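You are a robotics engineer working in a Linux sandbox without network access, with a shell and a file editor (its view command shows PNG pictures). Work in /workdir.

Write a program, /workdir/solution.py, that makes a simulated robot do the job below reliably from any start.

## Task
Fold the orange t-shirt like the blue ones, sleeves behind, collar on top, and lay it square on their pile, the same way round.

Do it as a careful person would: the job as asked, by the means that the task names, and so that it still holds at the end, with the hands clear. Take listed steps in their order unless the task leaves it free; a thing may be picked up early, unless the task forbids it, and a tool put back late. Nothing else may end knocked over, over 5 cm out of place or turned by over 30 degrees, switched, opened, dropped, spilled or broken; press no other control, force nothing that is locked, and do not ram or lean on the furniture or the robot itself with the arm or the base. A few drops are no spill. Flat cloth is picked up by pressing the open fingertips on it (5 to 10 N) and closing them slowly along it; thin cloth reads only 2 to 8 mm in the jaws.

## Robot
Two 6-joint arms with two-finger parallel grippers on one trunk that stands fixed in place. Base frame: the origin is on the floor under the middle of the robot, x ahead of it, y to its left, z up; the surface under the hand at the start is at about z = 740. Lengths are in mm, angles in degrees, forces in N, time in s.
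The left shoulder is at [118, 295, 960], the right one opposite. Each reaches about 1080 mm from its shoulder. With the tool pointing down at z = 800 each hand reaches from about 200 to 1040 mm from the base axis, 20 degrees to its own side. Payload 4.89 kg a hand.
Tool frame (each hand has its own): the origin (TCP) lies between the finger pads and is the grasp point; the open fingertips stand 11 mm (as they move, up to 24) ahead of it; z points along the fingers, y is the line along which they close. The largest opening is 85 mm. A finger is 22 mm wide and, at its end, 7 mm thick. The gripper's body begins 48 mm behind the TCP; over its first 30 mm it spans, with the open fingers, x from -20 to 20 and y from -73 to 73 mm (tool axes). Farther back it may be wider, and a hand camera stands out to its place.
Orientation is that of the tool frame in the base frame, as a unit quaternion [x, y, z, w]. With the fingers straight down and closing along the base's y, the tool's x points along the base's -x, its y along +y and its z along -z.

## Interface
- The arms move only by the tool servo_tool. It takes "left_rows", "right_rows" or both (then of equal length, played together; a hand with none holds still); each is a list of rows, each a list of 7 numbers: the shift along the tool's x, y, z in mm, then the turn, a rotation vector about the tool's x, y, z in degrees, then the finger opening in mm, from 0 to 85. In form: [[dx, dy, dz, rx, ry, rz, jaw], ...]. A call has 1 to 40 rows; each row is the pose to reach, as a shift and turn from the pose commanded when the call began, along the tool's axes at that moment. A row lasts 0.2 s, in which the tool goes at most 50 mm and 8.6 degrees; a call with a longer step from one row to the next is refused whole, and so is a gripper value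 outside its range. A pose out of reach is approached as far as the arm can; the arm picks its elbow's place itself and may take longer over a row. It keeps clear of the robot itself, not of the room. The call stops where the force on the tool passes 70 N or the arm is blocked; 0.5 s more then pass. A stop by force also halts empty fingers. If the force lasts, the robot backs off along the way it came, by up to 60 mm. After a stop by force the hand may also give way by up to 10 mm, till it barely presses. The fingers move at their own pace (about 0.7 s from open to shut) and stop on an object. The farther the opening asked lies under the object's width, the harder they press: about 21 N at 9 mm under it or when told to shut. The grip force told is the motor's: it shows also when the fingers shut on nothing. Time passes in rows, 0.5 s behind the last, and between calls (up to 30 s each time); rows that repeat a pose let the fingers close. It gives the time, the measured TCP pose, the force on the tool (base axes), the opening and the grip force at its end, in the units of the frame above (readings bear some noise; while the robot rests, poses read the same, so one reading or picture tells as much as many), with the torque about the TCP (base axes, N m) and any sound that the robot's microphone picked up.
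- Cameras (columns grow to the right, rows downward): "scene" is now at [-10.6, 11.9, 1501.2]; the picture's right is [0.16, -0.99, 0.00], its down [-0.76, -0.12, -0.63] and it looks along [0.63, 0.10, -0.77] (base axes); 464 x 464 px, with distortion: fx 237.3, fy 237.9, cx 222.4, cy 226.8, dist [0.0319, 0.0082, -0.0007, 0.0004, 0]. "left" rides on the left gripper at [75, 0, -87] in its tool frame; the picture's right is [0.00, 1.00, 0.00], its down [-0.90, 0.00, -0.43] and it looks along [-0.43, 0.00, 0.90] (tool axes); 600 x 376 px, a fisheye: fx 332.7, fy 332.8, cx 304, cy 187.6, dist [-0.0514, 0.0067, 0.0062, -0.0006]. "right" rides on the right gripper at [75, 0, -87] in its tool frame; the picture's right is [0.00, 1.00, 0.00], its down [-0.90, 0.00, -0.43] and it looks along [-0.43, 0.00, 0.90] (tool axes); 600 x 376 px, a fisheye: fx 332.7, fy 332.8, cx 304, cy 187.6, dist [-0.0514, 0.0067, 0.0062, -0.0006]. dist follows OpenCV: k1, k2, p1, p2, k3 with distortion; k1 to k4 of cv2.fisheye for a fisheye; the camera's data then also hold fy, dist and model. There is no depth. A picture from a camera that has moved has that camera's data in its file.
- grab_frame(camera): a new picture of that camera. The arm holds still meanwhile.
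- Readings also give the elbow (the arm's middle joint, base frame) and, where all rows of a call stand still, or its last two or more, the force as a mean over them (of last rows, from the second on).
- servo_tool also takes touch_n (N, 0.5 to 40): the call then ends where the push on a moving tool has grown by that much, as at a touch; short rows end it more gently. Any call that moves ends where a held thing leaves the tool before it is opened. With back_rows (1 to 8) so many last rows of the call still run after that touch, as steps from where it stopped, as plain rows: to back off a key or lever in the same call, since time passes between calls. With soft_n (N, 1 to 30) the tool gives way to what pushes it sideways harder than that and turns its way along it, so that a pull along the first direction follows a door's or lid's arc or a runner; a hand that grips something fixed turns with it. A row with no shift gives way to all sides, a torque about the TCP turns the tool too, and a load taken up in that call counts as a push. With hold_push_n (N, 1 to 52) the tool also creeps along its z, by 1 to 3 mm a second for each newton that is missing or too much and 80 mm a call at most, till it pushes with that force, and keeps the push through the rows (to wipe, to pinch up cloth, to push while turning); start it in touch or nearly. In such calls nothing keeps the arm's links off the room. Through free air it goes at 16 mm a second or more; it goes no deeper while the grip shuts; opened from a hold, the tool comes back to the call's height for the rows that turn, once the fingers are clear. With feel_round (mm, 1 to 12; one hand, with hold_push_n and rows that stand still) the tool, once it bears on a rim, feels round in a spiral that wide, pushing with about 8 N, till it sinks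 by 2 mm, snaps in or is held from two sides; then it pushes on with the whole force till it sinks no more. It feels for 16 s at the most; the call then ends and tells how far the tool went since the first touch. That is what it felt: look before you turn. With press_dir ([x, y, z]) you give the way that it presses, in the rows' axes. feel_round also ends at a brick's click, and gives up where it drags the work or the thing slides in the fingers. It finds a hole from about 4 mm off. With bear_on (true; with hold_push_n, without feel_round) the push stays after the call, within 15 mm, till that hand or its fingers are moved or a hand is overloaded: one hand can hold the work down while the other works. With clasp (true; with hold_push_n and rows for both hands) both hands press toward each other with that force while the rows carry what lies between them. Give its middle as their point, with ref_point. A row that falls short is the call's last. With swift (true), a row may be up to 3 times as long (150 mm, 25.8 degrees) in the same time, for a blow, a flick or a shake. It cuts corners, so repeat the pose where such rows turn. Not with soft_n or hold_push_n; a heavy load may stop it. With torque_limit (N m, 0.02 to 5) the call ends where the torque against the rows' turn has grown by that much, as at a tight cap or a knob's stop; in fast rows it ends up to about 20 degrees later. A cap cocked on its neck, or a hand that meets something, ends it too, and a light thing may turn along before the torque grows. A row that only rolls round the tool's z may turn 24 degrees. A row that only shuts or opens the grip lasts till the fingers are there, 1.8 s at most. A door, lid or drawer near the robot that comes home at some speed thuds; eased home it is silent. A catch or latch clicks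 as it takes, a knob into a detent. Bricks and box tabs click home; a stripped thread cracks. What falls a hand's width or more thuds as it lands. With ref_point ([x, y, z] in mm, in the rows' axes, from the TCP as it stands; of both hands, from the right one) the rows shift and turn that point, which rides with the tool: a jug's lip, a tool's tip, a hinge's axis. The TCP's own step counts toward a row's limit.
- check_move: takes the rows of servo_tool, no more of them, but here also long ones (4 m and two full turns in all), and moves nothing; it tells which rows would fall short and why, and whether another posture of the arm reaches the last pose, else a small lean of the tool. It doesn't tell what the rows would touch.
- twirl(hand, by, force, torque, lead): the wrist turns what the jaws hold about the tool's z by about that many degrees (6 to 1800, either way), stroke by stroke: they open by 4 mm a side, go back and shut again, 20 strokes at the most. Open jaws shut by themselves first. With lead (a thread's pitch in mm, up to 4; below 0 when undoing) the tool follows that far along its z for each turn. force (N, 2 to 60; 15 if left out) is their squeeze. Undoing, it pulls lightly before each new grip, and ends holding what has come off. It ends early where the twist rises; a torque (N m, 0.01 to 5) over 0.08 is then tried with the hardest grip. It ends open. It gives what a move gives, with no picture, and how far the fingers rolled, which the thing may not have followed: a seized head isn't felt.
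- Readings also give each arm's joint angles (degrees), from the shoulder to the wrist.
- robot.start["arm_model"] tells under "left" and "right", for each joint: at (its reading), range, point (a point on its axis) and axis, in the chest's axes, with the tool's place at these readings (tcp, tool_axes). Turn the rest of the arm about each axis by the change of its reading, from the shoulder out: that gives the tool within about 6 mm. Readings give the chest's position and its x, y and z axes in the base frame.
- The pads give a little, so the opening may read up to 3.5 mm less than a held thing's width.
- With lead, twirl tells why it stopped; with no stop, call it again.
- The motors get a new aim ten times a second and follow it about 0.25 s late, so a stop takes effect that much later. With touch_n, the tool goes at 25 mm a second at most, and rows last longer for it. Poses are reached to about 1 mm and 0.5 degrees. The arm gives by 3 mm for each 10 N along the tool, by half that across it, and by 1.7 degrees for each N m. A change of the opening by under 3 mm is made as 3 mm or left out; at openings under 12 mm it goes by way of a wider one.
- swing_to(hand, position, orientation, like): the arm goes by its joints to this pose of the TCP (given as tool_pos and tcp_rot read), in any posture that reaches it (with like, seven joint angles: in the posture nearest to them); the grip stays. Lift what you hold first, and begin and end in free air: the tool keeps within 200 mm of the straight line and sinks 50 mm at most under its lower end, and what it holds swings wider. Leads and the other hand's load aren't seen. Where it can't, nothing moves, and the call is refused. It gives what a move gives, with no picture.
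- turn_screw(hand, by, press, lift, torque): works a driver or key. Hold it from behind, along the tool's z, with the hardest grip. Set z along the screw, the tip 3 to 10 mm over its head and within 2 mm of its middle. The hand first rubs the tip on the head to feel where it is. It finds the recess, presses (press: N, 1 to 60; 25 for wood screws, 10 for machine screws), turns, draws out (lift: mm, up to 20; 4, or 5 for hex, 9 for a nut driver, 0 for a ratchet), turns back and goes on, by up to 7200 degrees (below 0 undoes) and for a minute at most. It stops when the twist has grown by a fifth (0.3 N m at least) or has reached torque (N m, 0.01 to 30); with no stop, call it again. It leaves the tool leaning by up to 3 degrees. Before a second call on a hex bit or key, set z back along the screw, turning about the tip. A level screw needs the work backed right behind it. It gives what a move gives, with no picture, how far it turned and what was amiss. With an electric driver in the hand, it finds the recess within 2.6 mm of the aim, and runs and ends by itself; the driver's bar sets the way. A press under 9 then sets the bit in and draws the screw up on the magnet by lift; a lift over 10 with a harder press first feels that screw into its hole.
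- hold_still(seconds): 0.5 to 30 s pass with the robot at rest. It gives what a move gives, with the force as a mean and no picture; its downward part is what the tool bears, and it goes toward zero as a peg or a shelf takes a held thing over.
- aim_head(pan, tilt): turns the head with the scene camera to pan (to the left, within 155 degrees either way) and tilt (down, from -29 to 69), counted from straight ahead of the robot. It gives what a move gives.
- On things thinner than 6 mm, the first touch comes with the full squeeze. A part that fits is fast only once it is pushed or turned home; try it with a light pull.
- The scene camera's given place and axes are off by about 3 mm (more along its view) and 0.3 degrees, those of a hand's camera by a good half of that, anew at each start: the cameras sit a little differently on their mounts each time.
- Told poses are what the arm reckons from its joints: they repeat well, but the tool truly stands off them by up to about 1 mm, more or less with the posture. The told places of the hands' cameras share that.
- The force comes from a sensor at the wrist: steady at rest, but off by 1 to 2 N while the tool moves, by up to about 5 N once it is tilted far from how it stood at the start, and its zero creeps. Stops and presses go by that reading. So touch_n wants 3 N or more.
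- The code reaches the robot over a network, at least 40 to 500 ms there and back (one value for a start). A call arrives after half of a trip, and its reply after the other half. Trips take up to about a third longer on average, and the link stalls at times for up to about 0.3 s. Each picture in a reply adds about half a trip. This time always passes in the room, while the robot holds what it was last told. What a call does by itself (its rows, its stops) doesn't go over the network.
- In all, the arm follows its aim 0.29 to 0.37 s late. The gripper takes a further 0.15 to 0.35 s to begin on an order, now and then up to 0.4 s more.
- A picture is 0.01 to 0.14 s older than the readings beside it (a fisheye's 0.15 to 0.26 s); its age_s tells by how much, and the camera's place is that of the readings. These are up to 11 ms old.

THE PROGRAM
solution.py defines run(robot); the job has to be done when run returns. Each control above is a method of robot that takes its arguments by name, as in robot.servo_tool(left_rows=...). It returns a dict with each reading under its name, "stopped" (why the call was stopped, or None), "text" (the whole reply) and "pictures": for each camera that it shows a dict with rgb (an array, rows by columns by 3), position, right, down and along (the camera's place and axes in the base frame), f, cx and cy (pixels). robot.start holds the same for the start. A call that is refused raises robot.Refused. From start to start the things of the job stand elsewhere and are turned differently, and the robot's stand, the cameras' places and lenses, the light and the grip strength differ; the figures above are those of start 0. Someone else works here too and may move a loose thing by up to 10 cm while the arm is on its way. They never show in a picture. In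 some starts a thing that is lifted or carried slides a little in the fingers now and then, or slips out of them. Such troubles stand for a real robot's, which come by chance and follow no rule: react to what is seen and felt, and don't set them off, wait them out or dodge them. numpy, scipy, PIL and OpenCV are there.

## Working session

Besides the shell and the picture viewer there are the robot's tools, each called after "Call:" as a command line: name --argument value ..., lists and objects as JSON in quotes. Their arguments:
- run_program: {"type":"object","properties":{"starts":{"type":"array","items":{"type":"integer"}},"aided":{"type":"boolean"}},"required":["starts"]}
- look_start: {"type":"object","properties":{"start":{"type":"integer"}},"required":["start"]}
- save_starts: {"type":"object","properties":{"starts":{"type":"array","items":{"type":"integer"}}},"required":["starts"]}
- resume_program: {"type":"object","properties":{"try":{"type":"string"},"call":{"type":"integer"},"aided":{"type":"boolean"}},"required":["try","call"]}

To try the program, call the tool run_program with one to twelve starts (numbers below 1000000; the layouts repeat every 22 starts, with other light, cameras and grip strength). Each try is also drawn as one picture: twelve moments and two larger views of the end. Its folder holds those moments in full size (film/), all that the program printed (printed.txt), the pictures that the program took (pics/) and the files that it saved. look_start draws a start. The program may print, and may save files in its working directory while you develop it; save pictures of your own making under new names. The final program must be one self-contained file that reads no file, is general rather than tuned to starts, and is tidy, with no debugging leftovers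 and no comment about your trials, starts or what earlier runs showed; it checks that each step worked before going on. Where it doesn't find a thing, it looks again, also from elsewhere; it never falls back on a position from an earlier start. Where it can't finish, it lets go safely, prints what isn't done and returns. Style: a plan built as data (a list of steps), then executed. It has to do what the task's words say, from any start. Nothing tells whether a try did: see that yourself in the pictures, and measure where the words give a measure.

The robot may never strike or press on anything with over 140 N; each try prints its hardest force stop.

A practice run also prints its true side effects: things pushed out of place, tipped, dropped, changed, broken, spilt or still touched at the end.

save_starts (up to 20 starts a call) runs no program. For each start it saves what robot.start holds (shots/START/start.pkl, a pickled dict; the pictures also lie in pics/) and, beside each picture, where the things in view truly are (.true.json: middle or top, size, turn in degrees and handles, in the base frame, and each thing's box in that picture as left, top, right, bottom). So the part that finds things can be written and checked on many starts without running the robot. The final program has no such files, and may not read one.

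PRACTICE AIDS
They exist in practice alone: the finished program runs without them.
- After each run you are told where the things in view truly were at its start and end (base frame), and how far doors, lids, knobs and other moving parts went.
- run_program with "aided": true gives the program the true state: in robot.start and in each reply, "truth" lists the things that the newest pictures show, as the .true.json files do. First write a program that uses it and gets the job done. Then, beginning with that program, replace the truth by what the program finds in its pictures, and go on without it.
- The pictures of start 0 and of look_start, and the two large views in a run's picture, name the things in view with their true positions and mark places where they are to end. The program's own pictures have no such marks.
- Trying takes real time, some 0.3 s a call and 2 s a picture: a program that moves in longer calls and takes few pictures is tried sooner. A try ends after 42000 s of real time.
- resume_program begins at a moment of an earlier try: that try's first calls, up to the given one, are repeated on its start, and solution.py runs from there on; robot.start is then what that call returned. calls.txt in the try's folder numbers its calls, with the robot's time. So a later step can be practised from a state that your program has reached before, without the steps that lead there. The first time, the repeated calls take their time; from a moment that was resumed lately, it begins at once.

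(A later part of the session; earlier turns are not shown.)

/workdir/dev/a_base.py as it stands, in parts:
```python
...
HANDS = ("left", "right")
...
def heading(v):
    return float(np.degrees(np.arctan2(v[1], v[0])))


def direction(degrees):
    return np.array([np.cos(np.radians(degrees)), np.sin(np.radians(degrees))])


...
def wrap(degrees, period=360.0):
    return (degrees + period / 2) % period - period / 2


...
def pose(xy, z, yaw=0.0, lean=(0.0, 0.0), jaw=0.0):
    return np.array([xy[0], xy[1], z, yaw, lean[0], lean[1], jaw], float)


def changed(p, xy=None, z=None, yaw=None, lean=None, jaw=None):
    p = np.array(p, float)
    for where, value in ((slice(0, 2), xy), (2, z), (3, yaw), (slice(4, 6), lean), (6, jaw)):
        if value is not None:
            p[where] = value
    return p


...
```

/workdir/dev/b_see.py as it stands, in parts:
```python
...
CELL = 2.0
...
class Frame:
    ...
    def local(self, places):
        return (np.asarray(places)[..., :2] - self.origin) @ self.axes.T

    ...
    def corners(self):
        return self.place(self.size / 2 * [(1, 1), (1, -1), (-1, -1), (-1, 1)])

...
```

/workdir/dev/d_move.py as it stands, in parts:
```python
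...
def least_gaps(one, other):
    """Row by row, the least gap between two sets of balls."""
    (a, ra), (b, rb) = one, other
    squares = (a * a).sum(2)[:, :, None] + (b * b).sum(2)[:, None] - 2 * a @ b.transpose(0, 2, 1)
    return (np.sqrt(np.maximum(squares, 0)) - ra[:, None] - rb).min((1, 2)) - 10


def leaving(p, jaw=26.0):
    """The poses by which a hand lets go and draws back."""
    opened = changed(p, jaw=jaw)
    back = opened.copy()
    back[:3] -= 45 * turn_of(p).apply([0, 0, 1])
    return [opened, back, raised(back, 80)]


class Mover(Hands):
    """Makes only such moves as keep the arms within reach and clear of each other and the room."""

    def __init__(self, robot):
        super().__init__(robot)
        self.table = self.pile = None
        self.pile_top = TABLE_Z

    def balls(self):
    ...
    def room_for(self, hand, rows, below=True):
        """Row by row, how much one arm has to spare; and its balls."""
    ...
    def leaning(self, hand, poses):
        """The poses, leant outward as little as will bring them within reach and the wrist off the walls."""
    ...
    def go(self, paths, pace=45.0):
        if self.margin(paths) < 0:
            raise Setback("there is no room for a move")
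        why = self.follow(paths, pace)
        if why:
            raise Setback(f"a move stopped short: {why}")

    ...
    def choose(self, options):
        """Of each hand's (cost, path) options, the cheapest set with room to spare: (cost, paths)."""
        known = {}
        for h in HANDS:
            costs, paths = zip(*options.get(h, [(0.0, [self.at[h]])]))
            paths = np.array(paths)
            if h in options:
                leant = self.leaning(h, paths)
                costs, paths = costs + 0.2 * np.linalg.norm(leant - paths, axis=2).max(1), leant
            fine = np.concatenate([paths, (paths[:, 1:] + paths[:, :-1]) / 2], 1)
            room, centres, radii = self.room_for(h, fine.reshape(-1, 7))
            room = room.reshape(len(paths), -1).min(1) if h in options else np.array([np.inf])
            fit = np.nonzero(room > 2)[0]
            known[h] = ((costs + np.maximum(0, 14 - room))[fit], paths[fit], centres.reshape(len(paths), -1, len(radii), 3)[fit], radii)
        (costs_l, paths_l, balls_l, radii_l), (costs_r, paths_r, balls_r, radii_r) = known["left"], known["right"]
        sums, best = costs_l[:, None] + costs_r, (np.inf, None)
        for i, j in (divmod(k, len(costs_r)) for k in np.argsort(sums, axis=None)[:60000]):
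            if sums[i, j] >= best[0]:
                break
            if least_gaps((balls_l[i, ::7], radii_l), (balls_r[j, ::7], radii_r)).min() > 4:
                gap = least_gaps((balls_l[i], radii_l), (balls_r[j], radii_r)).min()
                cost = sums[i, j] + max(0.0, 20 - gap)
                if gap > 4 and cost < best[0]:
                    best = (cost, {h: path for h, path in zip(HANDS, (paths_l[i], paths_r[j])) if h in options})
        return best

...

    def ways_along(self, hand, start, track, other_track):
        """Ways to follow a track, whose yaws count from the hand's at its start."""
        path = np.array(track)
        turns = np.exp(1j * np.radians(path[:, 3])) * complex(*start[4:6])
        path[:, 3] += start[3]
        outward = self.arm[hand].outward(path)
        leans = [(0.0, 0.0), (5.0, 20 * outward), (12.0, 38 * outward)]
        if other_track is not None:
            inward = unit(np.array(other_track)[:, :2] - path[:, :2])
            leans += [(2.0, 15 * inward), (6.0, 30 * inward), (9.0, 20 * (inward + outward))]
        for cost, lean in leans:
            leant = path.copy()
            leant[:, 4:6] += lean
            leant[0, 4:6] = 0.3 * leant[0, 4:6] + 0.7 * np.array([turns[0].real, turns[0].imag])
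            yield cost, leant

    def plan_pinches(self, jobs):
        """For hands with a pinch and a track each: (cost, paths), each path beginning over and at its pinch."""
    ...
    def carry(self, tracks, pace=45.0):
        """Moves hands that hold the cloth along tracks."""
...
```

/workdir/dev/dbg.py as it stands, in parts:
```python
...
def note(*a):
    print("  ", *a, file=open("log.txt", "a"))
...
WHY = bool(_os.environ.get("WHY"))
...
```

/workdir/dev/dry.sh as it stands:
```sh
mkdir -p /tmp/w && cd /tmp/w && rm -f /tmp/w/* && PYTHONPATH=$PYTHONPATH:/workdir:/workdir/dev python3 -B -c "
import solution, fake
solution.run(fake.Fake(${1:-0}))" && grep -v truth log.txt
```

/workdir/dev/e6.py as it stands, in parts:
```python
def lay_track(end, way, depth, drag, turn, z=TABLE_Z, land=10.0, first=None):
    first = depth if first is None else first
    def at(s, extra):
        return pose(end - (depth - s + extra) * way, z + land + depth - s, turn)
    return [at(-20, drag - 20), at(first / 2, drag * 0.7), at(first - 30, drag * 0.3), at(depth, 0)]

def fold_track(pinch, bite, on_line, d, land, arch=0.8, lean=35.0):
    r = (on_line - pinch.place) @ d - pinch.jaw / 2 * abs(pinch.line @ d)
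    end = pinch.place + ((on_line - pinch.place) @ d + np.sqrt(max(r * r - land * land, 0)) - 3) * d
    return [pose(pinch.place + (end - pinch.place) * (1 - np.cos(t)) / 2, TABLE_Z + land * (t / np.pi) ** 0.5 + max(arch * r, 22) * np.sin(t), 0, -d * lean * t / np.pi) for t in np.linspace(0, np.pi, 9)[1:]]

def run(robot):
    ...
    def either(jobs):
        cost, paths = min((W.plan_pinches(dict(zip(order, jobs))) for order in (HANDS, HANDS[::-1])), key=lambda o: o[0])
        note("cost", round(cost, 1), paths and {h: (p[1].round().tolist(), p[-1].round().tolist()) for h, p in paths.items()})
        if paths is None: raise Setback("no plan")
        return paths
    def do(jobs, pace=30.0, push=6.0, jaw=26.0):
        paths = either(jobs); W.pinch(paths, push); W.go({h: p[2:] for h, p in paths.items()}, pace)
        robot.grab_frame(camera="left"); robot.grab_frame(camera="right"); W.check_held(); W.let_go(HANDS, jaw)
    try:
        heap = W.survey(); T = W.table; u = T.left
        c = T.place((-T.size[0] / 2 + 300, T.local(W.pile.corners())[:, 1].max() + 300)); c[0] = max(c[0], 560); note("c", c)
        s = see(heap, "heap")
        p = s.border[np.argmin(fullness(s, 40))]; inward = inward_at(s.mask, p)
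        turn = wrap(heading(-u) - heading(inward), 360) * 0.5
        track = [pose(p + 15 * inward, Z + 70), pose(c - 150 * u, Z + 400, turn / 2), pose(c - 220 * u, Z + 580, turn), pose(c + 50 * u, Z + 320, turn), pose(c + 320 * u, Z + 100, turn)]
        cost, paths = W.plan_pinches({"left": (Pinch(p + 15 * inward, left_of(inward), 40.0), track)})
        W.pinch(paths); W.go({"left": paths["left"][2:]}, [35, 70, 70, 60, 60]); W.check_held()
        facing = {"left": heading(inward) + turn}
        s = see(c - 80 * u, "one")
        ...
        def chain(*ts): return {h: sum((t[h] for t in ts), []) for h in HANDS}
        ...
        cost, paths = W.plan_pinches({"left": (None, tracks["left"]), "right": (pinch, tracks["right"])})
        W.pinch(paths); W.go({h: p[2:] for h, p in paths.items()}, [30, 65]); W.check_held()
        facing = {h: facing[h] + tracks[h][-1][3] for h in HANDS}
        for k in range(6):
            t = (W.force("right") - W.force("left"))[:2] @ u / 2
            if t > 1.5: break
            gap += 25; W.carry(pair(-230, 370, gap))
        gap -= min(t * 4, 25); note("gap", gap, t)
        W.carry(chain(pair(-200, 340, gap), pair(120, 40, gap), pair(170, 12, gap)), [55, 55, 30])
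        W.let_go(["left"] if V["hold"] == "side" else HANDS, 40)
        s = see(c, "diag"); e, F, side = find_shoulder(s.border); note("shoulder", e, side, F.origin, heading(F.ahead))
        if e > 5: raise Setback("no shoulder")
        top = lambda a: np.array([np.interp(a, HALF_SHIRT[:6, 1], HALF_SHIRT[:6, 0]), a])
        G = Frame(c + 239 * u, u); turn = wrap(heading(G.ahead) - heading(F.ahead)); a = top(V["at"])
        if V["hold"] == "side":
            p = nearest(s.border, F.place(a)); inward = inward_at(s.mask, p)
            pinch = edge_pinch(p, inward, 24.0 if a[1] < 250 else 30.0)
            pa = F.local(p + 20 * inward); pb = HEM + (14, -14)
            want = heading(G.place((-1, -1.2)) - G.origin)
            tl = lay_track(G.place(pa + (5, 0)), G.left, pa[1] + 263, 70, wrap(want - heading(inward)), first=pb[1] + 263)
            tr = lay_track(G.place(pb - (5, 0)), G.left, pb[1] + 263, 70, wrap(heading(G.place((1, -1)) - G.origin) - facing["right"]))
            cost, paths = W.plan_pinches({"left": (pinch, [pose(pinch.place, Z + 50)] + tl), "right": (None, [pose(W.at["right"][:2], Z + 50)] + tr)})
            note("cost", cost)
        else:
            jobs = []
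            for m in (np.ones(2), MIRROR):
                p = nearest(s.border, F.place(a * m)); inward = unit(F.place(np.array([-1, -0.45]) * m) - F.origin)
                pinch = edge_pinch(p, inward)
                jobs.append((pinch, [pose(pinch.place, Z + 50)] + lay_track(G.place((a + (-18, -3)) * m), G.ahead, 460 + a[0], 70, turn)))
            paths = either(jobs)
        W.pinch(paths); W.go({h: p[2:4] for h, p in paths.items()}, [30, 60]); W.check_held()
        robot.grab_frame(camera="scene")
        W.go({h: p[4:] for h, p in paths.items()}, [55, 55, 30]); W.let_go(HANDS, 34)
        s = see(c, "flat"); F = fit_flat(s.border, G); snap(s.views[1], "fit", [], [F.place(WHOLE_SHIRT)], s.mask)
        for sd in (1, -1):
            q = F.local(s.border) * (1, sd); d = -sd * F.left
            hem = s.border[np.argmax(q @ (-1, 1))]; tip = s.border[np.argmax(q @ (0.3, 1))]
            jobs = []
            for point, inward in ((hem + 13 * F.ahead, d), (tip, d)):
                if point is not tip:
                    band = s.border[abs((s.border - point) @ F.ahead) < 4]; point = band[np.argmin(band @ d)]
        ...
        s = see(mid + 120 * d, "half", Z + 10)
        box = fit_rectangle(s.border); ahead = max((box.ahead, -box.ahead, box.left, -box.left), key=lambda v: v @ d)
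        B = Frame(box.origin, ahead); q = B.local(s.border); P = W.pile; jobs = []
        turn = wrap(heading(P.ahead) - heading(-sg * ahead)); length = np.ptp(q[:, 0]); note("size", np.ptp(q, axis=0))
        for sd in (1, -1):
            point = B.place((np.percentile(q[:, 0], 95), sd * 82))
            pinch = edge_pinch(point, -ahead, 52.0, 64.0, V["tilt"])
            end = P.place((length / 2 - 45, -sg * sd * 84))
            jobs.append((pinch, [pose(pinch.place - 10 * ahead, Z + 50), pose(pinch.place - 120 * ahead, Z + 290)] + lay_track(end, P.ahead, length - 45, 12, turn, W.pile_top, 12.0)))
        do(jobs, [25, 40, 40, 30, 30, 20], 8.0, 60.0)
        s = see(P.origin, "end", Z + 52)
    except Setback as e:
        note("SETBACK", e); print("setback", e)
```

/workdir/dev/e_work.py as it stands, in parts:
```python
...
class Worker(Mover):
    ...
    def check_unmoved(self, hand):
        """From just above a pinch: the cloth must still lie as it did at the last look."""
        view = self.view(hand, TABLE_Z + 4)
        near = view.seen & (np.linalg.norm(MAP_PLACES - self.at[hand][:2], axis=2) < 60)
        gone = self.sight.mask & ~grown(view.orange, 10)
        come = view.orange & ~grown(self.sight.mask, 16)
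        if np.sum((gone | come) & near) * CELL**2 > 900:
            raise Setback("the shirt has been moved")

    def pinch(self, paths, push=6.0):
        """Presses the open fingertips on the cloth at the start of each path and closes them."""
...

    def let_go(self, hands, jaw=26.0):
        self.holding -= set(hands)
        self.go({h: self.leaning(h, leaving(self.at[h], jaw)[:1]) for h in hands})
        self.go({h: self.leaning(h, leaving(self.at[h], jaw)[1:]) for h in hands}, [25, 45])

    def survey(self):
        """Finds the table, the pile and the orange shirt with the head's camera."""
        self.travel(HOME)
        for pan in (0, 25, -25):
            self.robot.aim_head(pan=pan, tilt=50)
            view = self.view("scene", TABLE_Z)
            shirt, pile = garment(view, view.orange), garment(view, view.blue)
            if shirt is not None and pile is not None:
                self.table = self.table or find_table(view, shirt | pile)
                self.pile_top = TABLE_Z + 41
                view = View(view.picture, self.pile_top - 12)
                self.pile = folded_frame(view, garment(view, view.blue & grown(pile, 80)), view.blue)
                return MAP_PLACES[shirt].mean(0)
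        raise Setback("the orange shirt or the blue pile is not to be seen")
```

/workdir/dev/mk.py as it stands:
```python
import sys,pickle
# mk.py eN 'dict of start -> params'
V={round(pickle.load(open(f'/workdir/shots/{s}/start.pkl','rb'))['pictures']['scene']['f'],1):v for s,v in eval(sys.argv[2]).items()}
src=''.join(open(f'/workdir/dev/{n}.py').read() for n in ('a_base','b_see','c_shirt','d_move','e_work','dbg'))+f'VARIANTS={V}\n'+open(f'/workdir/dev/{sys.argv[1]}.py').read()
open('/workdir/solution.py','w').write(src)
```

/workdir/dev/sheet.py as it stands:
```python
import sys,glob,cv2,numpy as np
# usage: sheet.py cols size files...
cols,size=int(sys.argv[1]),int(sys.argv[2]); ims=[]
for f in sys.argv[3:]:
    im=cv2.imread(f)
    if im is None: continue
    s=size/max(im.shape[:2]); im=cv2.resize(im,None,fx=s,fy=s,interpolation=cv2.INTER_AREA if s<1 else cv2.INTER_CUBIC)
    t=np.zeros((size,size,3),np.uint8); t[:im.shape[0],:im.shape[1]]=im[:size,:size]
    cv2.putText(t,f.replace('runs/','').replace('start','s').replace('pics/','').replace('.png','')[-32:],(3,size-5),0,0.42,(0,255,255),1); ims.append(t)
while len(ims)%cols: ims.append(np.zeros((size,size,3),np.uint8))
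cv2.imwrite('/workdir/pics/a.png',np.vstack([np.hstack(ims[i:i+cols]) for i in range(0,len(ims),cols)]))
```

```bash
cd /workdir; sed -i 's/\[:60000\]/[:12000]/' dev/d_move.py; python3 - <<'E'
s=open('dev/d_move.py').read()
s=s.replace('''    def ways_along(self, hand, start, track, other_track):
        """Ways to follow a track, whose yaws count from the hand's at its start."""
        path = np.array(track)
''','''    def ways_along(self, hand, start, track, other_track):
        """Ways to follow a track. Its yaws count from the hand's at the start; if it ends open, the hand leaves."""
        path = np.array(track)
        jaw, path[-1, 6] = path[-1, 6], 0.0
''')
s=s.replace("            yield cost, leant\n","            yield cost, np.vstack([leant] + (leaving(leant[-1], jaw) if jaw else []))\n")
s=s.replace("def leaving(p, jaw=26.0):","def leaving(p, jaw):")
s=s.replace('''class Mover(Hands):''','''def bridged(tracks, after):
    """Two tracks with poses put in after that index, so that the hands turn about each other without closing in."""
    a, b = (np.array([t[i] for t in tracks]) for i in (after, after + 1))
    spans = a[0, :2] - a[1, :2], b[0, :2] - b[1, :2]
    turn, between = wrap(heading(spans[1]) - heading(spans[0])), []
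    for s in (1 / 3, 2 / 3):
        pair = a + s * (b - a)
        half = np.interp(s, (0, 1), np.linalg.norm(spans, axis=1)) / 2 * direction(heading(spans[0]) + s * turn)
        pair[:, :2] = pair[:, :2].mean(0) + [half, -half]
        between.append(pair)
    return [list(t[:after + 1]) + [pair[i] for pair in between] + list(t[after + 1:]) for i, t in enumerate(tracks)]


class Mover(Hands):''')
open('dev/d_move.py','w').write(s)
s=open('dev/e_work.py').read()
a=s.index('    def let_go(self'); b=s.index('    def survey(self')
s=s[:a]+'''    def let_go(self, paths):
        """Plays the last three poses of the paths: open, draw back, rise."""
        self.go({h: path[-3:-2] for h, path in paths.items()})
        self.holding -= set(paths)
        self.go({h: path[-2:] for h, path in paths.items()}, [25, 45])

'''+s[b:]
open('dev/e_work.py','w').write(s)
s=open('dev/e6.py').read()
s=s.replace("at(depth, 0)]","changed(at(depth, 0), jaw=jaw)]").replace("first=None):","first=None, jaw=34.0):")
s=s.replace("-d * lean * t / np.pi) for t","-d * lean * t / np.pi, 21.0 * (t > 3.1)) for t")
s=s.replace("W.go({h: p[2:] for h, p in paths.items()}, pace)","W.go({h: p[2:-3] for h, p in paths.items()}, pace)").replace("W.let_go(HANDS, jaw)","W.let_go(paths)")
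s=s.replace('''        W.carry(chain(pair(-200, 340, gap), pair(120, 40, gap), pair(170, 12, gap)), [55, 55, 30])
        W.let_go(["left"] if V["hold"] == "side" else HANDS, 40)''','''        tracks = chain(pair(-200, 340, gap), pair(120, 40, gap), pair(170, 12, gap))
        for h in HANDS: tracks[h][-1][6] = 40
        paths = W.plan_pinches({h: (None, tracks[h]) for h in HANDS})[1]
        W.go({h: p[2:-3] for h, p in paths.items()}, [55, 55, 30])
        W.let_go({h: paths[h] for h in (["left"] if V["hold"] == "side" else HANDS)})''')
s=s.replace('''            cost, paths = W.plan_pinches({"left": (pinch, [pose(pinch.place, Z + 50)] + tl), "right": (None, [pose(W.at["right"][:2], Z + 50)] + tr)})''','''            tl, tr = bridged([[pose(pinch.place, Z + 50)] + tl, [pose(W.at["right"][:2], Z + 50)] + tr], 0)
            cost, paths = W.plan_pinches({"left": (pinch, tl), "right": (None, tr)})''')
s=s.replace('''            paths = either(jobs)
''','''            paths = either(list(zip([j[0] for j in jobs], bridged([j[1] for j in jobs], 0))))
''')
s=s.replace("p[2:4] for h, p in paths.items()}, [30, 60])","p[2:6] for h, p in paths.items()}, [30, 60, 60, 60])").replace("p[4:] for h, p in paths.items()}, [55, 55, 30]); W.let_go(HANDS, 34)","p[6:-3] for h, p in paths.items()}, [55, 55, 30]); W.let_go(paths)")
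s=s.replace("W.pile_top, 12.0)))","W.pile_top, 12.0, jaw=60.0)))").replace("do(jobs, [25, 40, 40, 30, 30, 20], 8.0, 60.0)","do(list(zip([j[0] for j in jobs], bridged([j[1] for j in jobs], 1))), [25, 40, 40, 40, 25, 30, 30, 20], 8.0)")
open('dev/e6.py','w').write(s)
E
cat > dev/dryall.sh <<'E'
for s in "$@"; do echo -n "== $s: "; bash /workdir/dev/dry.sh $s 2>&1 | grep -E "Error|SETBACK|cost|^#" | awk '/cost/{printf "%.0f ", $2} /Error|SETBACK/{printf "%s ", $0} /t=/{l=$1" "$2" "$3} END{print l}'; done
E
python3 dev/mk.py e6 "$(cat dev/v6.txt)"; bash dev/dryall.sh 0 22 38 19 7 29 12 21 11 1 15 16
```

```text
== 0: 23 4 4 22 40 #82 7s t=99.6
== 22: 25 4 4 0    SETBACK no plan #57 5s t=67.7
== 38: 30 3 4 15 29 #82 7s t=100.0
== 19: 11 4 5 26 13 #83 7s t=98.0
== 7: 8 3 4 18 0    SETBACK no plan #70 7s t=80.8
== 29: 23 3 4 18 8 #81 7s t=95.5
== 12: 24 3 4 13 15 #82 7s t=98.6
== 21: 27 4 5 26 0    SETBACK no plan #69 6s t=80.8
== 11: 10 3 4 14 14 #83 8s t=98.8
== 1: 22 4 9 12 0    SETBACK no plan #70 7s t=80.0
== 15: 22 3 4 15 15 #82 8s t=99.0
== 16: 10 3 4 27 20 #83 8s t=98.8
```

```bash
cd /workdir; cat >> dev/dbg.py <<'E'
_choose = Mover.choose
def _chosen(W, options):
    r = _choose(W, options)
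    if r[1] is None and len(options) == 2 and WHY:
        K = {}
        for h in HANDS:
            P = W.leaning(h, np.array([p for _, p in options[h]])); room, c, rad = W.room_for(h, P.reshape(-1, 7))
            ok = room.reshape(len(P), -1).min(1) > 2; K[h] = (P[ok], c.reshape(len(P), -1, len(rad), 3)[ok], rad)
            note(h, ok.sum(), "of", len(P), sorted({tuple(p[1, 3:6].round().astype(int).tolist()) for p in P[ok]})[:30])
        g = [(least_gaps((a, K["left"][2]), (b, K["right"][2])), p, q) for p, a in zip(*K["left"][:2]) for q, b in zip(*K["right"][:2])]
        if g: g = max(g, key=lambda x: x[0].min()); note("gaps", g[0].round(), g[1][1].round(), g[2][1].round())
    return r
Mover.choose = _chosen
E
python3 dev/mk.py e6 "$(cat dev/v6.txt)"; for s in 1 7; do WHY=1 bash dev/dry.sh $s 2>&1 | grep -v -E "pic |best room" | tail -8 | cut -c1-400; done
```

```text
   size [242.31007063 224.2961761 ]
   left 12 of 12 [(-200, 46, 4), (-20, 46, 4)]
   right 19 of 72 [(-20, 21, 14), (-20, 35, 8), (-20, 46, 4), (20, -46, 5), (20, -35, 9), (20, -21, 14), (20, -7, 19)]
   gaps [-33. -33. -12.  -3.  25.  31.  22.  49.  57.  64.  64.  64.  72.] [ 717. -313.  754.  -20.   46.    4.   64.] [ 553. -313.  754.  -20.   46.    4.   64.]
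   left 0 of 36 []
   right 108 of 174 [(-160, -46, 5), (-160, -35, 9), (-160, -21, 14), (-160, -7, 19), (-160, 7, 24), (-160, 21, 29), (-160, 33, 33), (-20, -33, 33), (-20, -21, 29), (-20, -7, 24), (-20, 7, 19), (-20, 21, 14), (-20, 35, 8), (-20, 46, 4), (0, -42, 20), (0, -30, 20), (0, -15, 20), (0, 0, 20), (0, 15, 20), (0, 30, 20), (0, 42, 20), (20, -46, 5), (20, -35, 9), (20, -21, 14), (20, -7, 19), (20, 7, 24), 
   cost inf None
   SETBACK no plan
#69 14s t=79.1 n=4 l[669,394,899] F[0,-2,0] w21.0 r[484,355,907] F[0,2,0] w21.0 
#70 14s t=80.8 n=5 l[375,405,1263] F[0,-2,0] w85.0 r[375,112,1263] F[0,2,0] w85.0 
   size [240.1583698  222.57276017]
   left 126 of 168 [(-20, -52, -18), (-20, -40, -22), (-20, -26, -28), (-20, -12, -33), (-20, 2, -38), (-20, 16, -43), (-20, 27, -47), (0, -42, -35), (0, -30, -35), (0, -15, -35), (0, 0, -35), (0, 15, -35), (0, 30, -35), (0, 42, -35), (20, -28, -47), (20, -16, -43), (20, -2, -38), (20, 12, -33), (20, 26, -28), (20, 40, -23), (20, 51, -19)]
   right 3 of 12 [(20, 51, -19)]
   gaps [-4.  7. 16.  8. 53. 54. 55. 55. 55. 55. 55. 67. 67.] [671. 353. 759.  20.  26. -28.  64.] [507. 354. 763.  20.  51. -19.  64.]
   cost inf None
   SETBACK no plan
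```

```bash
cd /workdir; python3 - <<'E'
s=open('dev/e6.py').read()
s=s.replace("/ 2 + 300, T.local(W.pile.corners())[:, 1].max() + 300)); c[0] = max(c[0], 560)","/ 2 + 280, T.local(W.pile.corners())[:, 1].max() + 280)); c[0] = max(c[0], 540); c[1] = max(c[1], 0)")
open('dev/e6.py','w').write(s)
E
cat > dev/v6.txt <<'E'
{s: dict(zip("hold at tip bite lean half arch tilt".split(), v)) for s, v in {
0:("side",165,"across",20,35,"hem",.6,0), 22:("side",205,"along",20,35,"top",.6,20), 38:("side",263,"across",20,20,"hem",.35,20), 19:("sh",150,"along",20,35,"top",.35,0),
7:("sh",125,"across",20,35,"hem",.6,30), 29:("side",165,"along",16,35,"top",.35,30), 12:("side",205,"across",24,35,"hem",.6,35), 21:("side",263,"along",20,35,"top",.6,10),
11:("sh",150,"across",16,20,"hem",.35,0), 1:("sh",125,"along",24,20,"hem",.6,20), 15:("side",140,"across",20,35,"hem",.6,20), 16:("sh",170,"along",20,35,"hem",.6,10)}.items()}
E
python3 dev/mk.py e6 "$(cat dev/v6.txt)"; bash dev/dryall.sh 0 22 38 19 7 29 12 21 11 1 15 16; python3 dev/sheet.py 5 300 /tmp/w/s*.png
```

```text
== 0: 22 4 4 22 29 #82 7s t=99.6
== 22: 24 4 4 31 10 #82 8s t=98.8
== 38: 26 3 4 36 29 #82 7s t=100.2
== 19: 10 4 4 21 16    SETBACK the shirt has been moved #73 7s t=81.1
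== 7: 8 3 4 69 47 #83 8s t=99.6
== 29: 23 3 4 18 0    SETBACK no plan #69 6s t=78.8
== 12: 24 3 4 33 15 #82 8s t=98.4
== 21: 26 4 4 21 20 #81 8s t=97.1
== 11: 6 3 4 23 14 #82 8s t=97.7
== 1: 12 3 4 20 15 #83 7s t=99.4
== 15: 21 3 4 53 14 #82 6s t=98.8
== 16: 10 3 4 0    SETBACK no plan #58 6s t=66.9
```

View /workdir/pics/a.png

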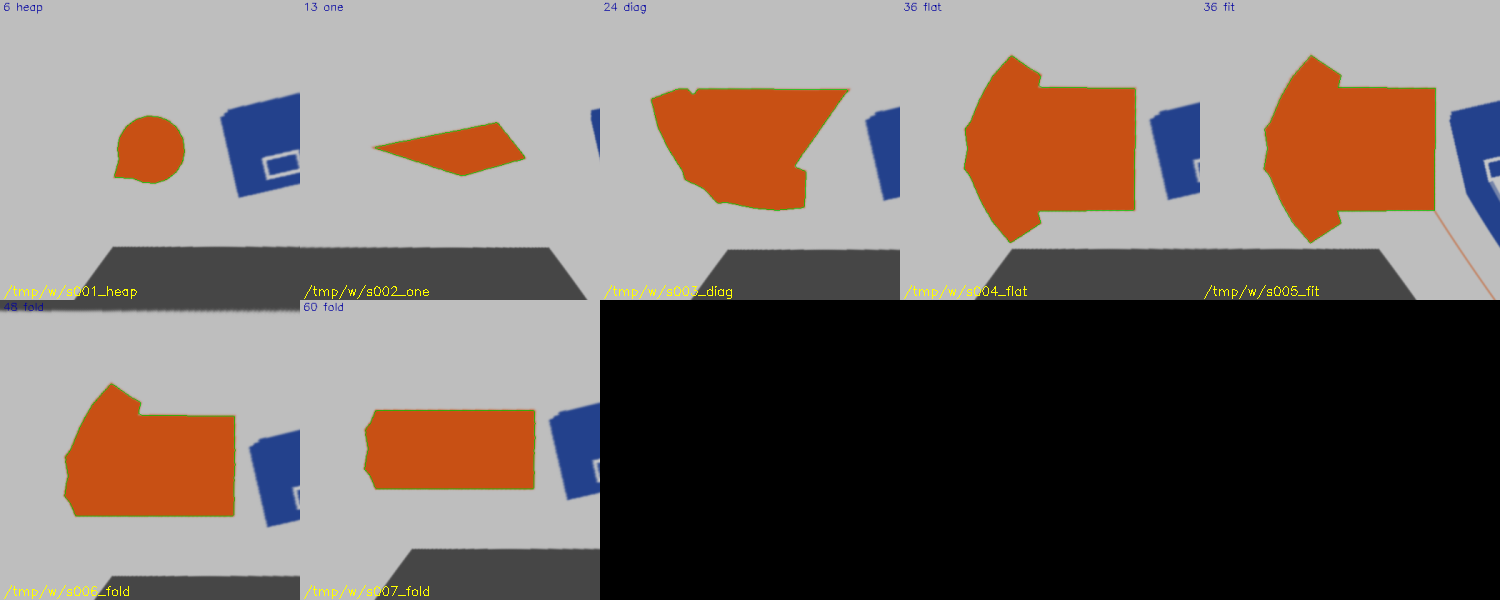

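```bash
cd /workdir; sed -i 's/29:("side",165,"along",16,35,"top",.35,30)/29:("side",165,"along",16,35,"top",.35,15)/; s/16:("sh",170,"along",20,35,"hem",.6,10)/16:("sh",170,"along",20,35,"top",.6,10)/' dev/v6.txt
python3 - <<'E'
s=open('/workdir/dev/e_work.py').read()
s=s.replace('''        if np.sum((gone | come) & near) * CELL**2 > 900:
''','''        note("unmoved", np.sum(gone & near) * 4, np.sum(come & near) * 4)
        if np.sum((gone | come) & near) * CELL**2 > 90000:
''')
open('/workdir/dev/e_work.py','w').write(s)
E
python3 dev/mk.py e6 "$(cat dev/v6.txt)"; bash dev/dryall.sh 19 29 16
```

```text
== 19: 10 4 4 21 16 #83 8s t=100.6
== 29: 23 3 4 18 0    SETBACK no plan #69 6s t=78.8
== 16: 10 3 4 20 0    SETBACK no plan #70 7s t=79.2
```

Call:
run_program --starts '[0,22,38,19,7,29,12,21,11,1,15,16]' --aided true

```text
start 0: the program crashed; ended at 36 s after 18 calls; force stops 0; side effects: club tee is still touched; picture: runs/009_start0/film.png
truly, at the start (base frame, mm): orange t-shirt middle [573.0, 126.0, 770.0], its own corners (two of the hem, then the upper outer ends) [[492.0, 127.0, 742.0], [569.0, 96.0, 745.0], [582.0, 40.0, 741.0], [497.0, 199.0, 741.0]], the middle of its top edge [675.0, 127.0, 749.0], 18% lying open; folded blue t-shirt middle [569.0, -215.0, 771.0], turned -65.0 degrees; folded blue t-shirt middle [577.0, -207.0, 750.0], turned -68.0 degrees
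truly, at the end (base frame, mm): orange t-shirt middle [391.0, 212.0, 1040.0], its own corners (two of the hem, then the upper outer ends) [[392.0, 235.0, 919.0], [374.0, -28.0, 1002.0], [380.0, 54.0, 897.0], [381.0, 434.0, 1106.0]], the middle of its top edge [388.0, 296.0, 918.0], 16% lying open
Traceback (most recent call last):
  File "solution.py", line 870, in run
    W.go({h: p[2:-3] for h, p in paths.items()}, [55, 55, 30])
                                 ^^^^^^^^^^^
AttributeError: 'NoneType' object has no attribute 'items'

start 22: the program crashed; ended at 31 s after 18 calls; force stops 0; side effects: club tee is still touched; picture: runs/009_start22/film.png
truly, at the start (base frame, mm): orange t-shirt middle [573.0, 126.0, 770.0], its own corners (two of the hem, then the upper outer ends) [[492.0, 127.0, 742.0], [569.0, 95.0, 745.0], [582.0, 40.0, 741.0], [497.0, 199.0, 741.0]], the middle of its top edge [675.0, 126.0, 749.0], 18% lying open; folded blue t-shirt middle [569.0, -215.0, 771.0], turned -65.0 degrees; folded blue t-shirt middle [576.0, -207.0, 750.0], turned -68.0 degrees
truly, at the end (base frame, mm): orange t-shirt middle [384.0, 213.0, 1041.0], its own corners (two of the hem, then the upper outer ends) [[335.0, 209.0, 940.0], [351.0, -49.0, 1044.0], [419.0, 67.0, 880.0], [381.0, 431.0, 1114.0]], the middle of its top edge [348.0, 312.0, 914.0], 18% lying open; folded blue t-shirt middle [569.0, -215.0, 771.0], turned -65.0 degrees
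Traceback (most recent call last):
  File "solution.py", line 870, in run
    W.go({h: p[2:-3] for h, p in paths.items()}, [55, 55, 30])
                                 ^^^^^^^^^^^
AttributeError: 'NoneType' object has no attribute 'items'

start 38: the program ran to its end; ended at 168 s after 85 calls; force stops 0; side effects: none; picture: runs/009_start38/film.png
truly, at the start (base frame, mm): orange t-shirt middle [614.0, 14.0, 770.0], its own corners (two of the hem, then the upper outer ends) [[535.0, 27.0, 742.0], [606.0, -15.0, 745.0], [611.0, -72.0, 741.0], [551.0, 98.0, 741.0]], the middle of its top edge [715.0, -1.0, 749.0], 18% lying open; folded blue t-shirt middle [615.0, -304.0, 771.0], turned -77.0 degrees; folded blue t-shirt middle [625.0, -291.0, 750.0], turned -79.0 degrees
truly, at the end (base frame, mm): orange t-shirt middle [528.0, -311.0, 778.0], its own corners (two of the hem, then the upper outer ends) [[665.0, -187.0, 807.0], [712.0, -361.0, 801.0], [429.0, -269.0, 745.0], [421.0, -313.0, 765.0]], the middle of its top edge [429.0, -395.0, 741.0], 36% lying open

start 19: the program ran to its end; ended at 151 s after 85 calls; force stops 0; side effects: none; picture: runs/009_start19/film.png
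truly, at the start (base frame, mm): orange t-shirt middle [634.0, -26.0, 770.0], its own corners (two of the hem, then the upper outer ends) [[562.0, 8.0, 742.0], [618.0, -52.0, 745.0], [607.0, -108.0, 741.0], [596.0, 71.0, 741.0]], the middle of its top edge [727.0, -68.0, 749.0], 18% lying open; folded blue t-shirt middle [630.0, -305.0, 771.0], turned -62.0 degrees; folded blue t-shirt middle [637.0, -296.0, 750.0], turned -65.0 degrees
truly, at the end (base frame, mm): orange t-shirt middle [623.0, -318.0, 793.0], its own corners (two of the hem, then the upper outer ends) [[692.0, -208.0, 811.0], [759.0, -313.0, 799.0], [616.0, -385.0, 796.0], [615.0, -306.0, 790.0]], the middle of its top edge [687.0, -287.0, 805.0], 31% lying open

start 7: the program ran to its end; ended at 143 s after 86 calls; force stops 0; side effects: none; picture: runs/009_start7/film.png
truly, at the start (base frame, mm): orange t-shirt middle [529.0, 73.0, 770.0], its own corners (two of the hem, then the upper outer ends) [[449.0, 63.0, 742.0], [529.0, 42.0, 745.0], [549.0, -11.0, 741.0], [445.0, 136.0, 741.0]], the middle of its top edge [630.0, 87.0, 749.0], 18% lying open; folded blue t-shirt middle [483.0, -269.0, 771.0], turned -96.0 degrees; folded blue t-shirt middle [492.0, -272.0, 750.0], turned -99.0 degrees
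truly, at the end (base frame, mm): orange t-shirt middle [434.0, -182.0, 774.0], its own corners (two of the hem, then the upper outer ends) [[544.0, -204.0, 815.0], [495.0, -339.0, 793.0], [321.0, -116.0, 750.0], [456.0, -130.0, 747.0]], the middle of its top edge [370.0, -12.0, 745.0], 42% lying open

start 29: the program crashed; ended at 30 s after 18 calls; force stops 0; side effects: club tee is still touched; picture: runs/009_start29/film.png
truly, at the start (base frame, mm): orange t-shirt middle [529.0, 73.0, 770.0], its own corners (two of the hem, then the upper outer ends) [[449.0, 63.0, 742.0], [529.0, 42.0, 745.0], [549.0, -11.0, 741.0], [445.0, 136.0, 741.0]], the middle of its top edge [630.0, 87.0, 749.0], 18% lying open; folded blue t-shirt middle [483.0, -269.0, 771.0], turned -96.0 degrees; folded blue t-shirt middle [492.0, -272.0, 750.0], turned -99.0 degrees
truly, at the end (base frame, mm): orange t-shirt middle [334.0, 165.0, 1011.0], its own corners (two of the hem, then the upper outer ends) [[304.0, 131.0, 938.0], [346.0, -116.0, 1106.0], [327.0, 44.0, 790.0], [332.0, 349.0, 1109.0]], the middle of its top edge [337.0, 302.0, 878.0], 18% lying open; folded blue t-shirt middle [483.0, -269.0, 771.0], turned -96.0 degrees; folded blue t-shirt middle [492.0, -272.0, 750.0], turned -99.0 degrees
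Traceback (most recent call last):
  File "solution.py", line 870, in run
    W.go({h: p[2:-3] for h, p in paths.items()}, [55, 55, 30])
                                 ^^^^^^^^^^^
AttributeError: 'NoneType' object has no attribute 'items'

start 12: the program ran to its end; ended at 37 s after 23 calls; force stops 0; side effects: club tee is still touched; picture: runs/009_start12/film.png
truly, at the start (base frame, mm): orange t-shirt middle [476.0, -96.0, 770.0], its own corners (two of the hem, then the upper outer ends) [[406.0, -55.0, 742.0], [457.0, -121.0, 745.0], [440.0, -175.0, 741.0], [447.0, 5.0, 741.0]], the middle of its top edge [564.0, -147.0, 749.0], 18% lying open; folded blue t-shirt middle [597.0, -414.0, 771.0], turned -98.0 degrees; folded blue t-shirt middle [607.0, -418.0, 750.0], turned -101.0 degrees
truly, at the end (base frame, mm): orange t-shirt middle [658.0, -21.0, 747.0], its own corners (two of the hem, then the upper outer ends) [[513.0, 54.0, 742.0], [604.0, -257.0, 746.0], [528.0, -193.0, 741.0], [760.0, 207.0, 752.0]], the middle of its top edge [551.0, 71.0, 742.0], 52% lying open; folded blue t-shirt middle [607.0, -418.0, 750.0], turned -101.0 degrees; folded blue t-shirt middle [597.0, -414.0, 771.0], turned -98.0 degrees
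setback no shoulder

start 21: the program ran to its end; ended at 97 s after 47 calls; force stops 0; side effects: none; picture: runs/009_start21/film.png
truly, at the start (base frame, mm): orange t-shirt middle [606.0, -41.0, 770.0], its own corners (two of the hem, then the upper outer ends) [[535.0, -4.0, 742.0], [589.0, -67.0, 745.0], [576.0, -122.0, 741.0], [572.0, 58.0, 741.0]], the middle of its top edge [698.0, -87.0, 749.0], 18% lying open; folded blue t-shirt middle [617.0, -291.0, 771.0], turned -104.0 degrees; folded blue t-shirt middle [627.0, -293.0, 750.0], turned -107.0 degrees
truly, at the end (base frame, mm): orange t-shirt middle [643.0, 28.0, 752.0], its own corners (two of the hem, then the upper outer ends) [[661.0, 148.0, 748.0], [528.0, -57.0, 782.0], [481.0, -38.0, 753.0], [881.0, 102.0, 747.0]], the middle of its top edge [614.0, 186.0, 742.0], 47% lying open
setback no plan

start 11: the program ran to its end; ended at 152 s after 86 calls; force stops 0; side effects: none; picture: runs/009_start11/film.png
truly, at the start (base frame, mm): orange t-shirt middle [466.0, 145.0, 770.0], its own corners (two of the hem, then the upper outer ends) [[387.0, 155.0, 742.0], [459.0, 115.0, 745.0], [465.0, 58.0, 741.0], [400.0, 226.0, 741.0]], the middle of its top edge [568.0, 133.0, 749.0], 17% lying open; folded blue t-shirt middle [471.0, -278.0, 771.0], turned -101.0 degrees; folded blue t-shirt middle [481.0, -281.0, 750.0], turned -104.0 degrees
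truly, at the end (base frame, mm): orange t-shirt middle [434.0, -293.0, 791.0], its own corners (two of the hem, then the upper outer ends) [[585.0, -231.0, 803.0], [510.0, -364.0, 802.0], [436.0, -281.0, 796.0], [290.0, -209.0, 747.0]], the middle of its top edge [499.0, -344.0, 807.0], 34% lying open

start 1: the program ran to its end; ended at 139 s after 85 calls; force stops 0; side effects: none; picture: runs/009_start1/film.png
truly, at the start (base frame, mm): orange t-shirt middle [494.0, -121.0, 770.0], its own corners (two of the hem, then the upper outer ends) [[416.0, -103.0, 742.0], [484.0, -150.0, 745.0], [485.0, -207.0, 741.0], [436.0, -34.0, 741.0]], the middle of its top edge [594.0, -143.0, 749.0], 18% lying open; folded blue t-shirt middle [487.0, -505.0, 771.0], turned -94.0 degrees; folded blue t-shirt middle [496.0, -506.0, 750.0], turned -97.0 degrees
truly, at the end (base frame, mm): orange t-shirt middle [412.0, -451.0, 765.0], its own corners (two of the hem, then the upper outer ends) [[557.0, -414.0, 791.0], [553.0, -561.0, 807.0], [287.0, -570.0, 656.0], [343.0, -414.0, 754.0]], the middle of its top edge [288.0, -310.0, 742.0], 51% lying open

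start 15: the program ran to its end; ended at 126 s after 75 calls; force stops 0; side effects: club tee is still touched; picture: runs/009_start15/film.png
truly, at the start (base frame, mm): orange t-shirt middle [556.0, -95.0, 770.0], its own corners (two of the hem, then the upper outer ends) [[476.0, -83.0, 742.0], [548.0, -125.0, 745.0], [553.0, -181.0, 741.0], [490.0, -13.0, 741.0]], the middle of its top edge [657.0, -108.0, 749.0], 18% lying open; folded blue t-shirt middle [654.0, -383.0, 771.0], turned -68.0 degrees; folded blue t-shirt middle [662.0, -373.0, 750.0], turned -71.0 degrees
truly, at the end (base frame, mm): orange t-shirt middle [656.0, 150.0, 754.0], its own corners (two of the hem, then the upper outer ends) [[762.0, 198.0, 766.0], [623.0, 273.0, 742.0], [613.0, 168.0, 749.0], [720.0, 190.0, 761.0]], the middle of its top edge [617.0, 274.0, 750.0], 30% lying open
setback the left hand holds no cloth

start 16: the program ran to its end; ended at 44 s after 24 calls; force stops 0; side effects: none; picture: runs/009_start16/film.png
truly, at the start (base frame, mm): orange t-shirt middle [614.0, 14.0, 770.0], its own corners (two of the hem, then the upper outer ends) [[535.0, 27.0, 742.0], [606.0, -16.0, 745.0], [611.0, -72.0, 741.0], [551.0, 97.0, 741.0]], the middle of its top edge [715.0, -1.0, 749.0], 18% lying open; folded blue t-shirt middle [615.0, -305.0, 771.0], turned -77.0 degrees; folded blue t-shirt middle [625.0, -292.0, 750.0], turned -79.0 degrees
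truly, at the end (base frame, mm): orange t-shirt middle [692.0, 161.0, 748.0], its own corners (two of the hem, then the upper outer ends) [[600.0, 124.0, 751.0], [797.0, -100.0, 742.0], [486.0, 17.0, 747.0], [791.0, 339.0, 752.0]], the middle of its top edge [562.0, 289.0, 744.0], 58% lying open
setback no shoulder
```

```bash
cd /workdir; python3 - <<'E'
import glob,subprocess
fs=[]
for s in (19,11,7,1,38,15):
    g=sorted(glob.glob(f'runs/009_start{s}/s0*.png')); g=[x for x in g if not any(k in x for k in ('heap','one','fit'))]
    fs+=(g+[g[-1]]*6)[:6]
subprocess.run(['python3','dev/sheet.py','6','290']+fs)
E
grep -v -E "truth|pic " runs/009_start19/log.txt | cut -c1-200
```

```text
   {'hold': 'sh', 'at': 150, 'tip': 'along', 'bite': 20, 'lean': 35, 'half': 'top', 'arch': 0.35, 'tilt': 0}
#1 1s t=1.8 n=5 l[297,190,1314] F[0.3,0.1,-0.4] w85.3 r[297,-230,1313] F[0.2,-0.1,0.7] w85.3 
#2 2s t=3.1 n=0 
   c [664.00000014 121.3736033 ]
#4 5s t=5.6 n=2 l[450,119,1263] F[0.6,0.2,0.3] w85.3 r[450,-174,1263] F[-0.6,-0.6,0.5] w85.3 
#7 10s t=8.1 n=4 l[584,73,872] F[0.2,-0.2,0.6] w40.5 
   unmoved 0 0
#9 28s t=10.1 n=4 l[586,73,765] F[-1.1,1.2,7.9] w40.8 
#10 199s t=16.1 n=2 l[586,72,767] F[-1.5,-0.9,9.1] w6.5 
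#11 355s t=21.9 n=25 l[663,442,863] F[0.2,-0.3,0.0] w5.9 
#12 381s t=22.9 n=1 r[454,-105,1263] F[-0.3,-0.9,0.5] w85.3 
#14 440s t=25.2 n=5 r[679,77,874] F[-0.7,-0.1,0.9] w34.3 
   unmoved 0 0
#16 488s t=27.2 n=4 r[681,77,768] F[-2.2,1.2,11.6] w35.1 
#17 626s t=33.2 n=2 r[681,76,767] F[-0.6,-0.4,5.5] w4.1 
#18 707s t=36.5 n=9 l[434,358,1134] F[0.5,-7.8,-0.4] w5.9 r[433,-117,1134] F[-0.1,8.3,0.0] w3.5 
   gap 455 8.049999991950001
#19 771s t=39.5 n=11 l[834,347,777] F[-0.6,-3.5,0.2] w5.9 r[834,-104,777] F[-1.1,3.7,0.5] w3.5 
#20 801s t=41.1 n=1 l[835,349,776] F[0.5,-0.2,0.3] w40.0 r[835,-105,776] F[-0.4,0.3,0.2] w40.5 
#21 819s t=42.7 n=4 l[834,349,900] F[0.4,0.1,-0.5] w40.0 r[834,-106,901] F[-0.4,0.2,-0.2] w40.5 
#22 824s t=45.4 n=5 l[455,268,1263] F[0.0,0.0,-0.1] w85.3 r[456,-24,1262] F[-0.6,-0.1,0.5] w85.3 
   shoulder 3.4446537197302844 1 [643.51767232 236.50129438] 147.13694775903195
   cost 10.4 {'left': ([768.0, 331.0, 739.0, 33.0, 0.0, 0.0, 34.0], [811.0, 294.0, 875.0, -24.0, 0.0, 0.0, 34.0]), 'right': ([611.0, 83.0, 739.0, 81.0, 0.0, 0.0, 34.0], [517.0, 294.0, 875.0, 24.0, 0.0
#25 829s t=49.2 n=5 l[767,332,874] F[0.3,0.2,-0.2] w34.0 r[609,84,874] F[-0.2,0.5,0.0] w34.3 
   unmoved 0 0
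#27 838s t=51.2 n=4 l[768,331,766] F[-0.4,0.4,4.5] w34.0 r[610,84,765] F[-0.5,-0.1,6.7] w34.8 
#28 868s t=53.2 n=2 l[769,330,766] F[0.7,-1.3,8.6] w2.4 r[611,84,767] F[1.4,0.2,7.4] w2.4 
#29 939s t=57.8 n=14 l[800,-179,1199] F[-0.4,-0.5,0.2] w2.4 r[518,-187,1205] F[-0.4,0.2,-0.3] w2.4 
#31 1001s t=62.3 n=13 l[811,295,774] F[0.3,-0.3,-0.3] w2.4 r[518,294,775] F[-0.3,-0.1,0.3] w2.4 
#32 1020s t=64.0 n=1 l[811,295,774] F[0.3,-0.4,-0.3] w34.3 r[518,294,775] F[-0.2,-0.2,0.3] w34.3 
#33 1034s t=65.6 n=4 l[810,294,899] F[0.5,0.3,-0.7] w34.3 r[517,295,899] F[-0.1,0.5,0.0] w34.3 
#34 1036s t=68.3 n=5 l[454,267,1263] F[-0.2,-0.1,-0.3] w84.8 r[454,-25,1262] F[-0.1,-0.2,0.3] w85.3 
   cost 3.6 {'left': ([469.0, 246.0, 739.0, -90.0, 0.0, 0.0, 30.0], [648.0, 246.0, 871.0, -90.0, -35.0, -0.0, 21.0]), 'right': ([495.0, -102.0, 739.0, 90.0, 0.0, 0.0, 30.0], [622.0, -102.0, 871.0, 90.
#37 1041s t=72.2 n=4 l[469,245,873] F[-0.1,0.1,0.1] w30.0 r[492,-101,873] F[0.0,0.5,0.5] w30.0 
   unmoved 0 0
#39 1052s t=74.1 n=4 l[470,246,767] F[0.2,0.2,9.2] w30.5 r[494,-102,766] F[0.1,-0.5,7.9] w30.5 
#40 1097s t=76.7 n=2 l[470,246,768] F[1.6,0.5,8.3] w2.7 r[494,-102,767] F[0.7,0.3,8.0] w2.7 
#41 1136s t=79.2 n=8 l[636,246,774] F[0.4,-0.2,0.1] w2.7 r[609,-102,774] F[0.0,1.3,0.0] w2.4 
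#44 1173s t=81.5 n=1 l[636,246,774] F[0.1,0.0,-0.2] w20.8 r[610,-102,774] F[-0.2,1.0,-0.3] w21.6 
#45 1187s t=83.1 n=4 l[662,246,890] F[-0.2,0.0,-1.0] w20.8 r[637,-102,890] F[0.3,0.8,-1.2] w21.6 
#46 1188s t=85.7 n=4 l[455,268,1263] F[0.1,-0.2,-0.1] w85.3 r[458,-25,1262] F[-0.4,-0.3,0.4] w84.8 
   cost 4.3 {'left': ([894.0, 226.0, 739.0, -90.0, 0.0, -0.0, 30.0], [618.0, 226.0, 871.0, -90.0, 35.0, 0.0, 21.0]), 'right': ([811.0, -104.0, 739.0, 90.0, 0.0, -0.0, 30.0], [704.0, -104.0, 871.0, 90.
#49 1193s t=89.6 n=6 l[893,225,872] F[0.2,-0.2,-0.1] w30.0 r[810,-105,876] F[0.1,0.2,0.2] w29.7 
   unmoved 0 0
#51 1204s t=91.6 n=4 l[894,226,767] F[-0.9,-0.1,6.6] w30.5 r[811,-104,766] F[0.4,0.6,3.3] w29.7 
#52 1236s t=93.4 n=2 l[894,226,768] F[-1.3,-0.5,8.4] w3.2 r[811,-104,767] F[-0.9,0.3,7.7] w2.4 
#53 1313s t=98.3 n=16 l[630,226,774] F[0.6,0.0,0.9] w3.2 r[716,-105,773] F[-1.0,-1.0,1.2] w2.4 
#56 1351s t=100.5 n=1 l[631,226,774] F[0.3,-0.1,2.6] w21.3 r[716,-104,773] F[-1.1,-1.5,1.1] w21.3 
#57 1368s t=102.1 n=4 l[605,226,890] F[-0.2,-0.2,-0.1] w21.3 r[690,-104,891] F[-1.3,-1.2,0.5] w21.3 
#58 1370s t=104.1 n=5 l[454,269,1263] F[0.3,0.2,-0.1] w85.3 r[454,-23,1263] F[-0.3,-0.2,0.4] w85.3 
   cost 20.3 {'left': ([731.0, 323.0, 741.0, 0.0, -15.0, -0.0, 36.0], [737.0, -109.0, 879.0, 0.0, 16.0, 23.0, 21.0]), 'right': ([585.0, 325.0, 741.0, 0.0, 15.0, 0.0, 36.0], [559.0, -110.0, 873.0, 0.0,
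#61 1374s t=106.8 n=5 l[738,322,874] F[0.1,-0.1,-0.3] w35.9 r[578,325,875] F[-0.3,-0.7,1.7] w36.5 
   unmoved 0 528
#63 1385s t=108.8 n=4 l[738,323,768] F[-1.7,-0.1,8.0] w36.5 r[580,327,767] F[0.2,-0.6,6.4] w36.7 
#64 1429s t=111.6 n=2 l[739,323,768] F[0.4,0.0,4.9] w1.9 r[580,326,768] F[0.6,-2.1,9.3] w2.7 
#65 1492s t=115.2 n=14 l[734,-94,784] F[-1.6,0.6,-0.4] w1.9 r[568,-97,777] F[1.1,-0.9,0.7] w2.7 
#68 1527s t=117.4 n=1 l[734,-94,783] F[-0.4,0.5,-0.2] w21.3 r[569,-97,777] F[-0.8,-0.8,1.0] w20.8 
#69 1544s t=119.0 n=4 l[731,-118,900] F[0.0,0.4,-0.5] w21.3 r[548,-123,889] F[-0.7,-1.0,0.2] w20.8 
#70 1546s t=120.9 n=5 l[446,138,1262] F[0.2,-0.3,-0.4] w85.3 r[447,-156,1263] F[0.5,0.0,0.2] w85.3 
   size [235.0428465  240.85024834]
   cost 11.4 {'left': ([742.0, -102.0, 733.0, -180.0, 0.0, 0.0, 64.0], [661.0, -196.0, 918.0, -64.0, 0.0, 0.0, 60.0]), 'right': ([584.0, -102.0, 736.0, -0.0, 15.0, -0.0, 64.0], [741.0, -357.0, 916.0, 
#73 1551s t=125.6 n=7 l[742,-102,866] F[-0.1,-0.5,-0.5] w64.0 r[579,-102,870] F[-0.3,-0.4,0.1] w64.0 
   unmoved 0 164
#75 1566s t=127.6 n=4 l[742,-102,764] F[-1.1,2.9,11.7] w65.9 r[578,-101,764] F[0.0,1.3,10.8] w65.6 
#76 1725s t=133.6 n=2 l[743,-104,771] F[0.4,-0.8,20.0] w7.3 r[579,-100,770] F[-0.6,2.5,22.7] w8.4 
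#77 1862s t=142.4 n=40 l[641,-206,837] F[0.1,-0.9,0.7] w5.9 r[719,-361,837] F[0.0,0.8,-0.2] w7.6 
#78 1883s t=143.6 n=2 l[661,-196,818] F[-0.9,-1.4,1.4] w5.9 r[738,-352,817] F[-1.2,0.8,2.3] w8.1 
#81 1918s t=145.9 n=1 l[662,-196,816] F[0.3,0.1,0.1] w59.9 r[738,-352,816] F[0.3,0.2,-0.3] w59.7 
#82 1936s t=147.7 n=4 l[661,-196,942] F[0.2,-0.2,0.2] w59.9 r[743,-362,940] F[0.6,0.5,-0.3] w59.9 
#83 1942s t=150.4 n=5 l[424,-158,1261] F[-0.3,0.0,0.1] w85.3 r[426,-452,1263] F[0.0,-0.1,0.3] w84.8 
```

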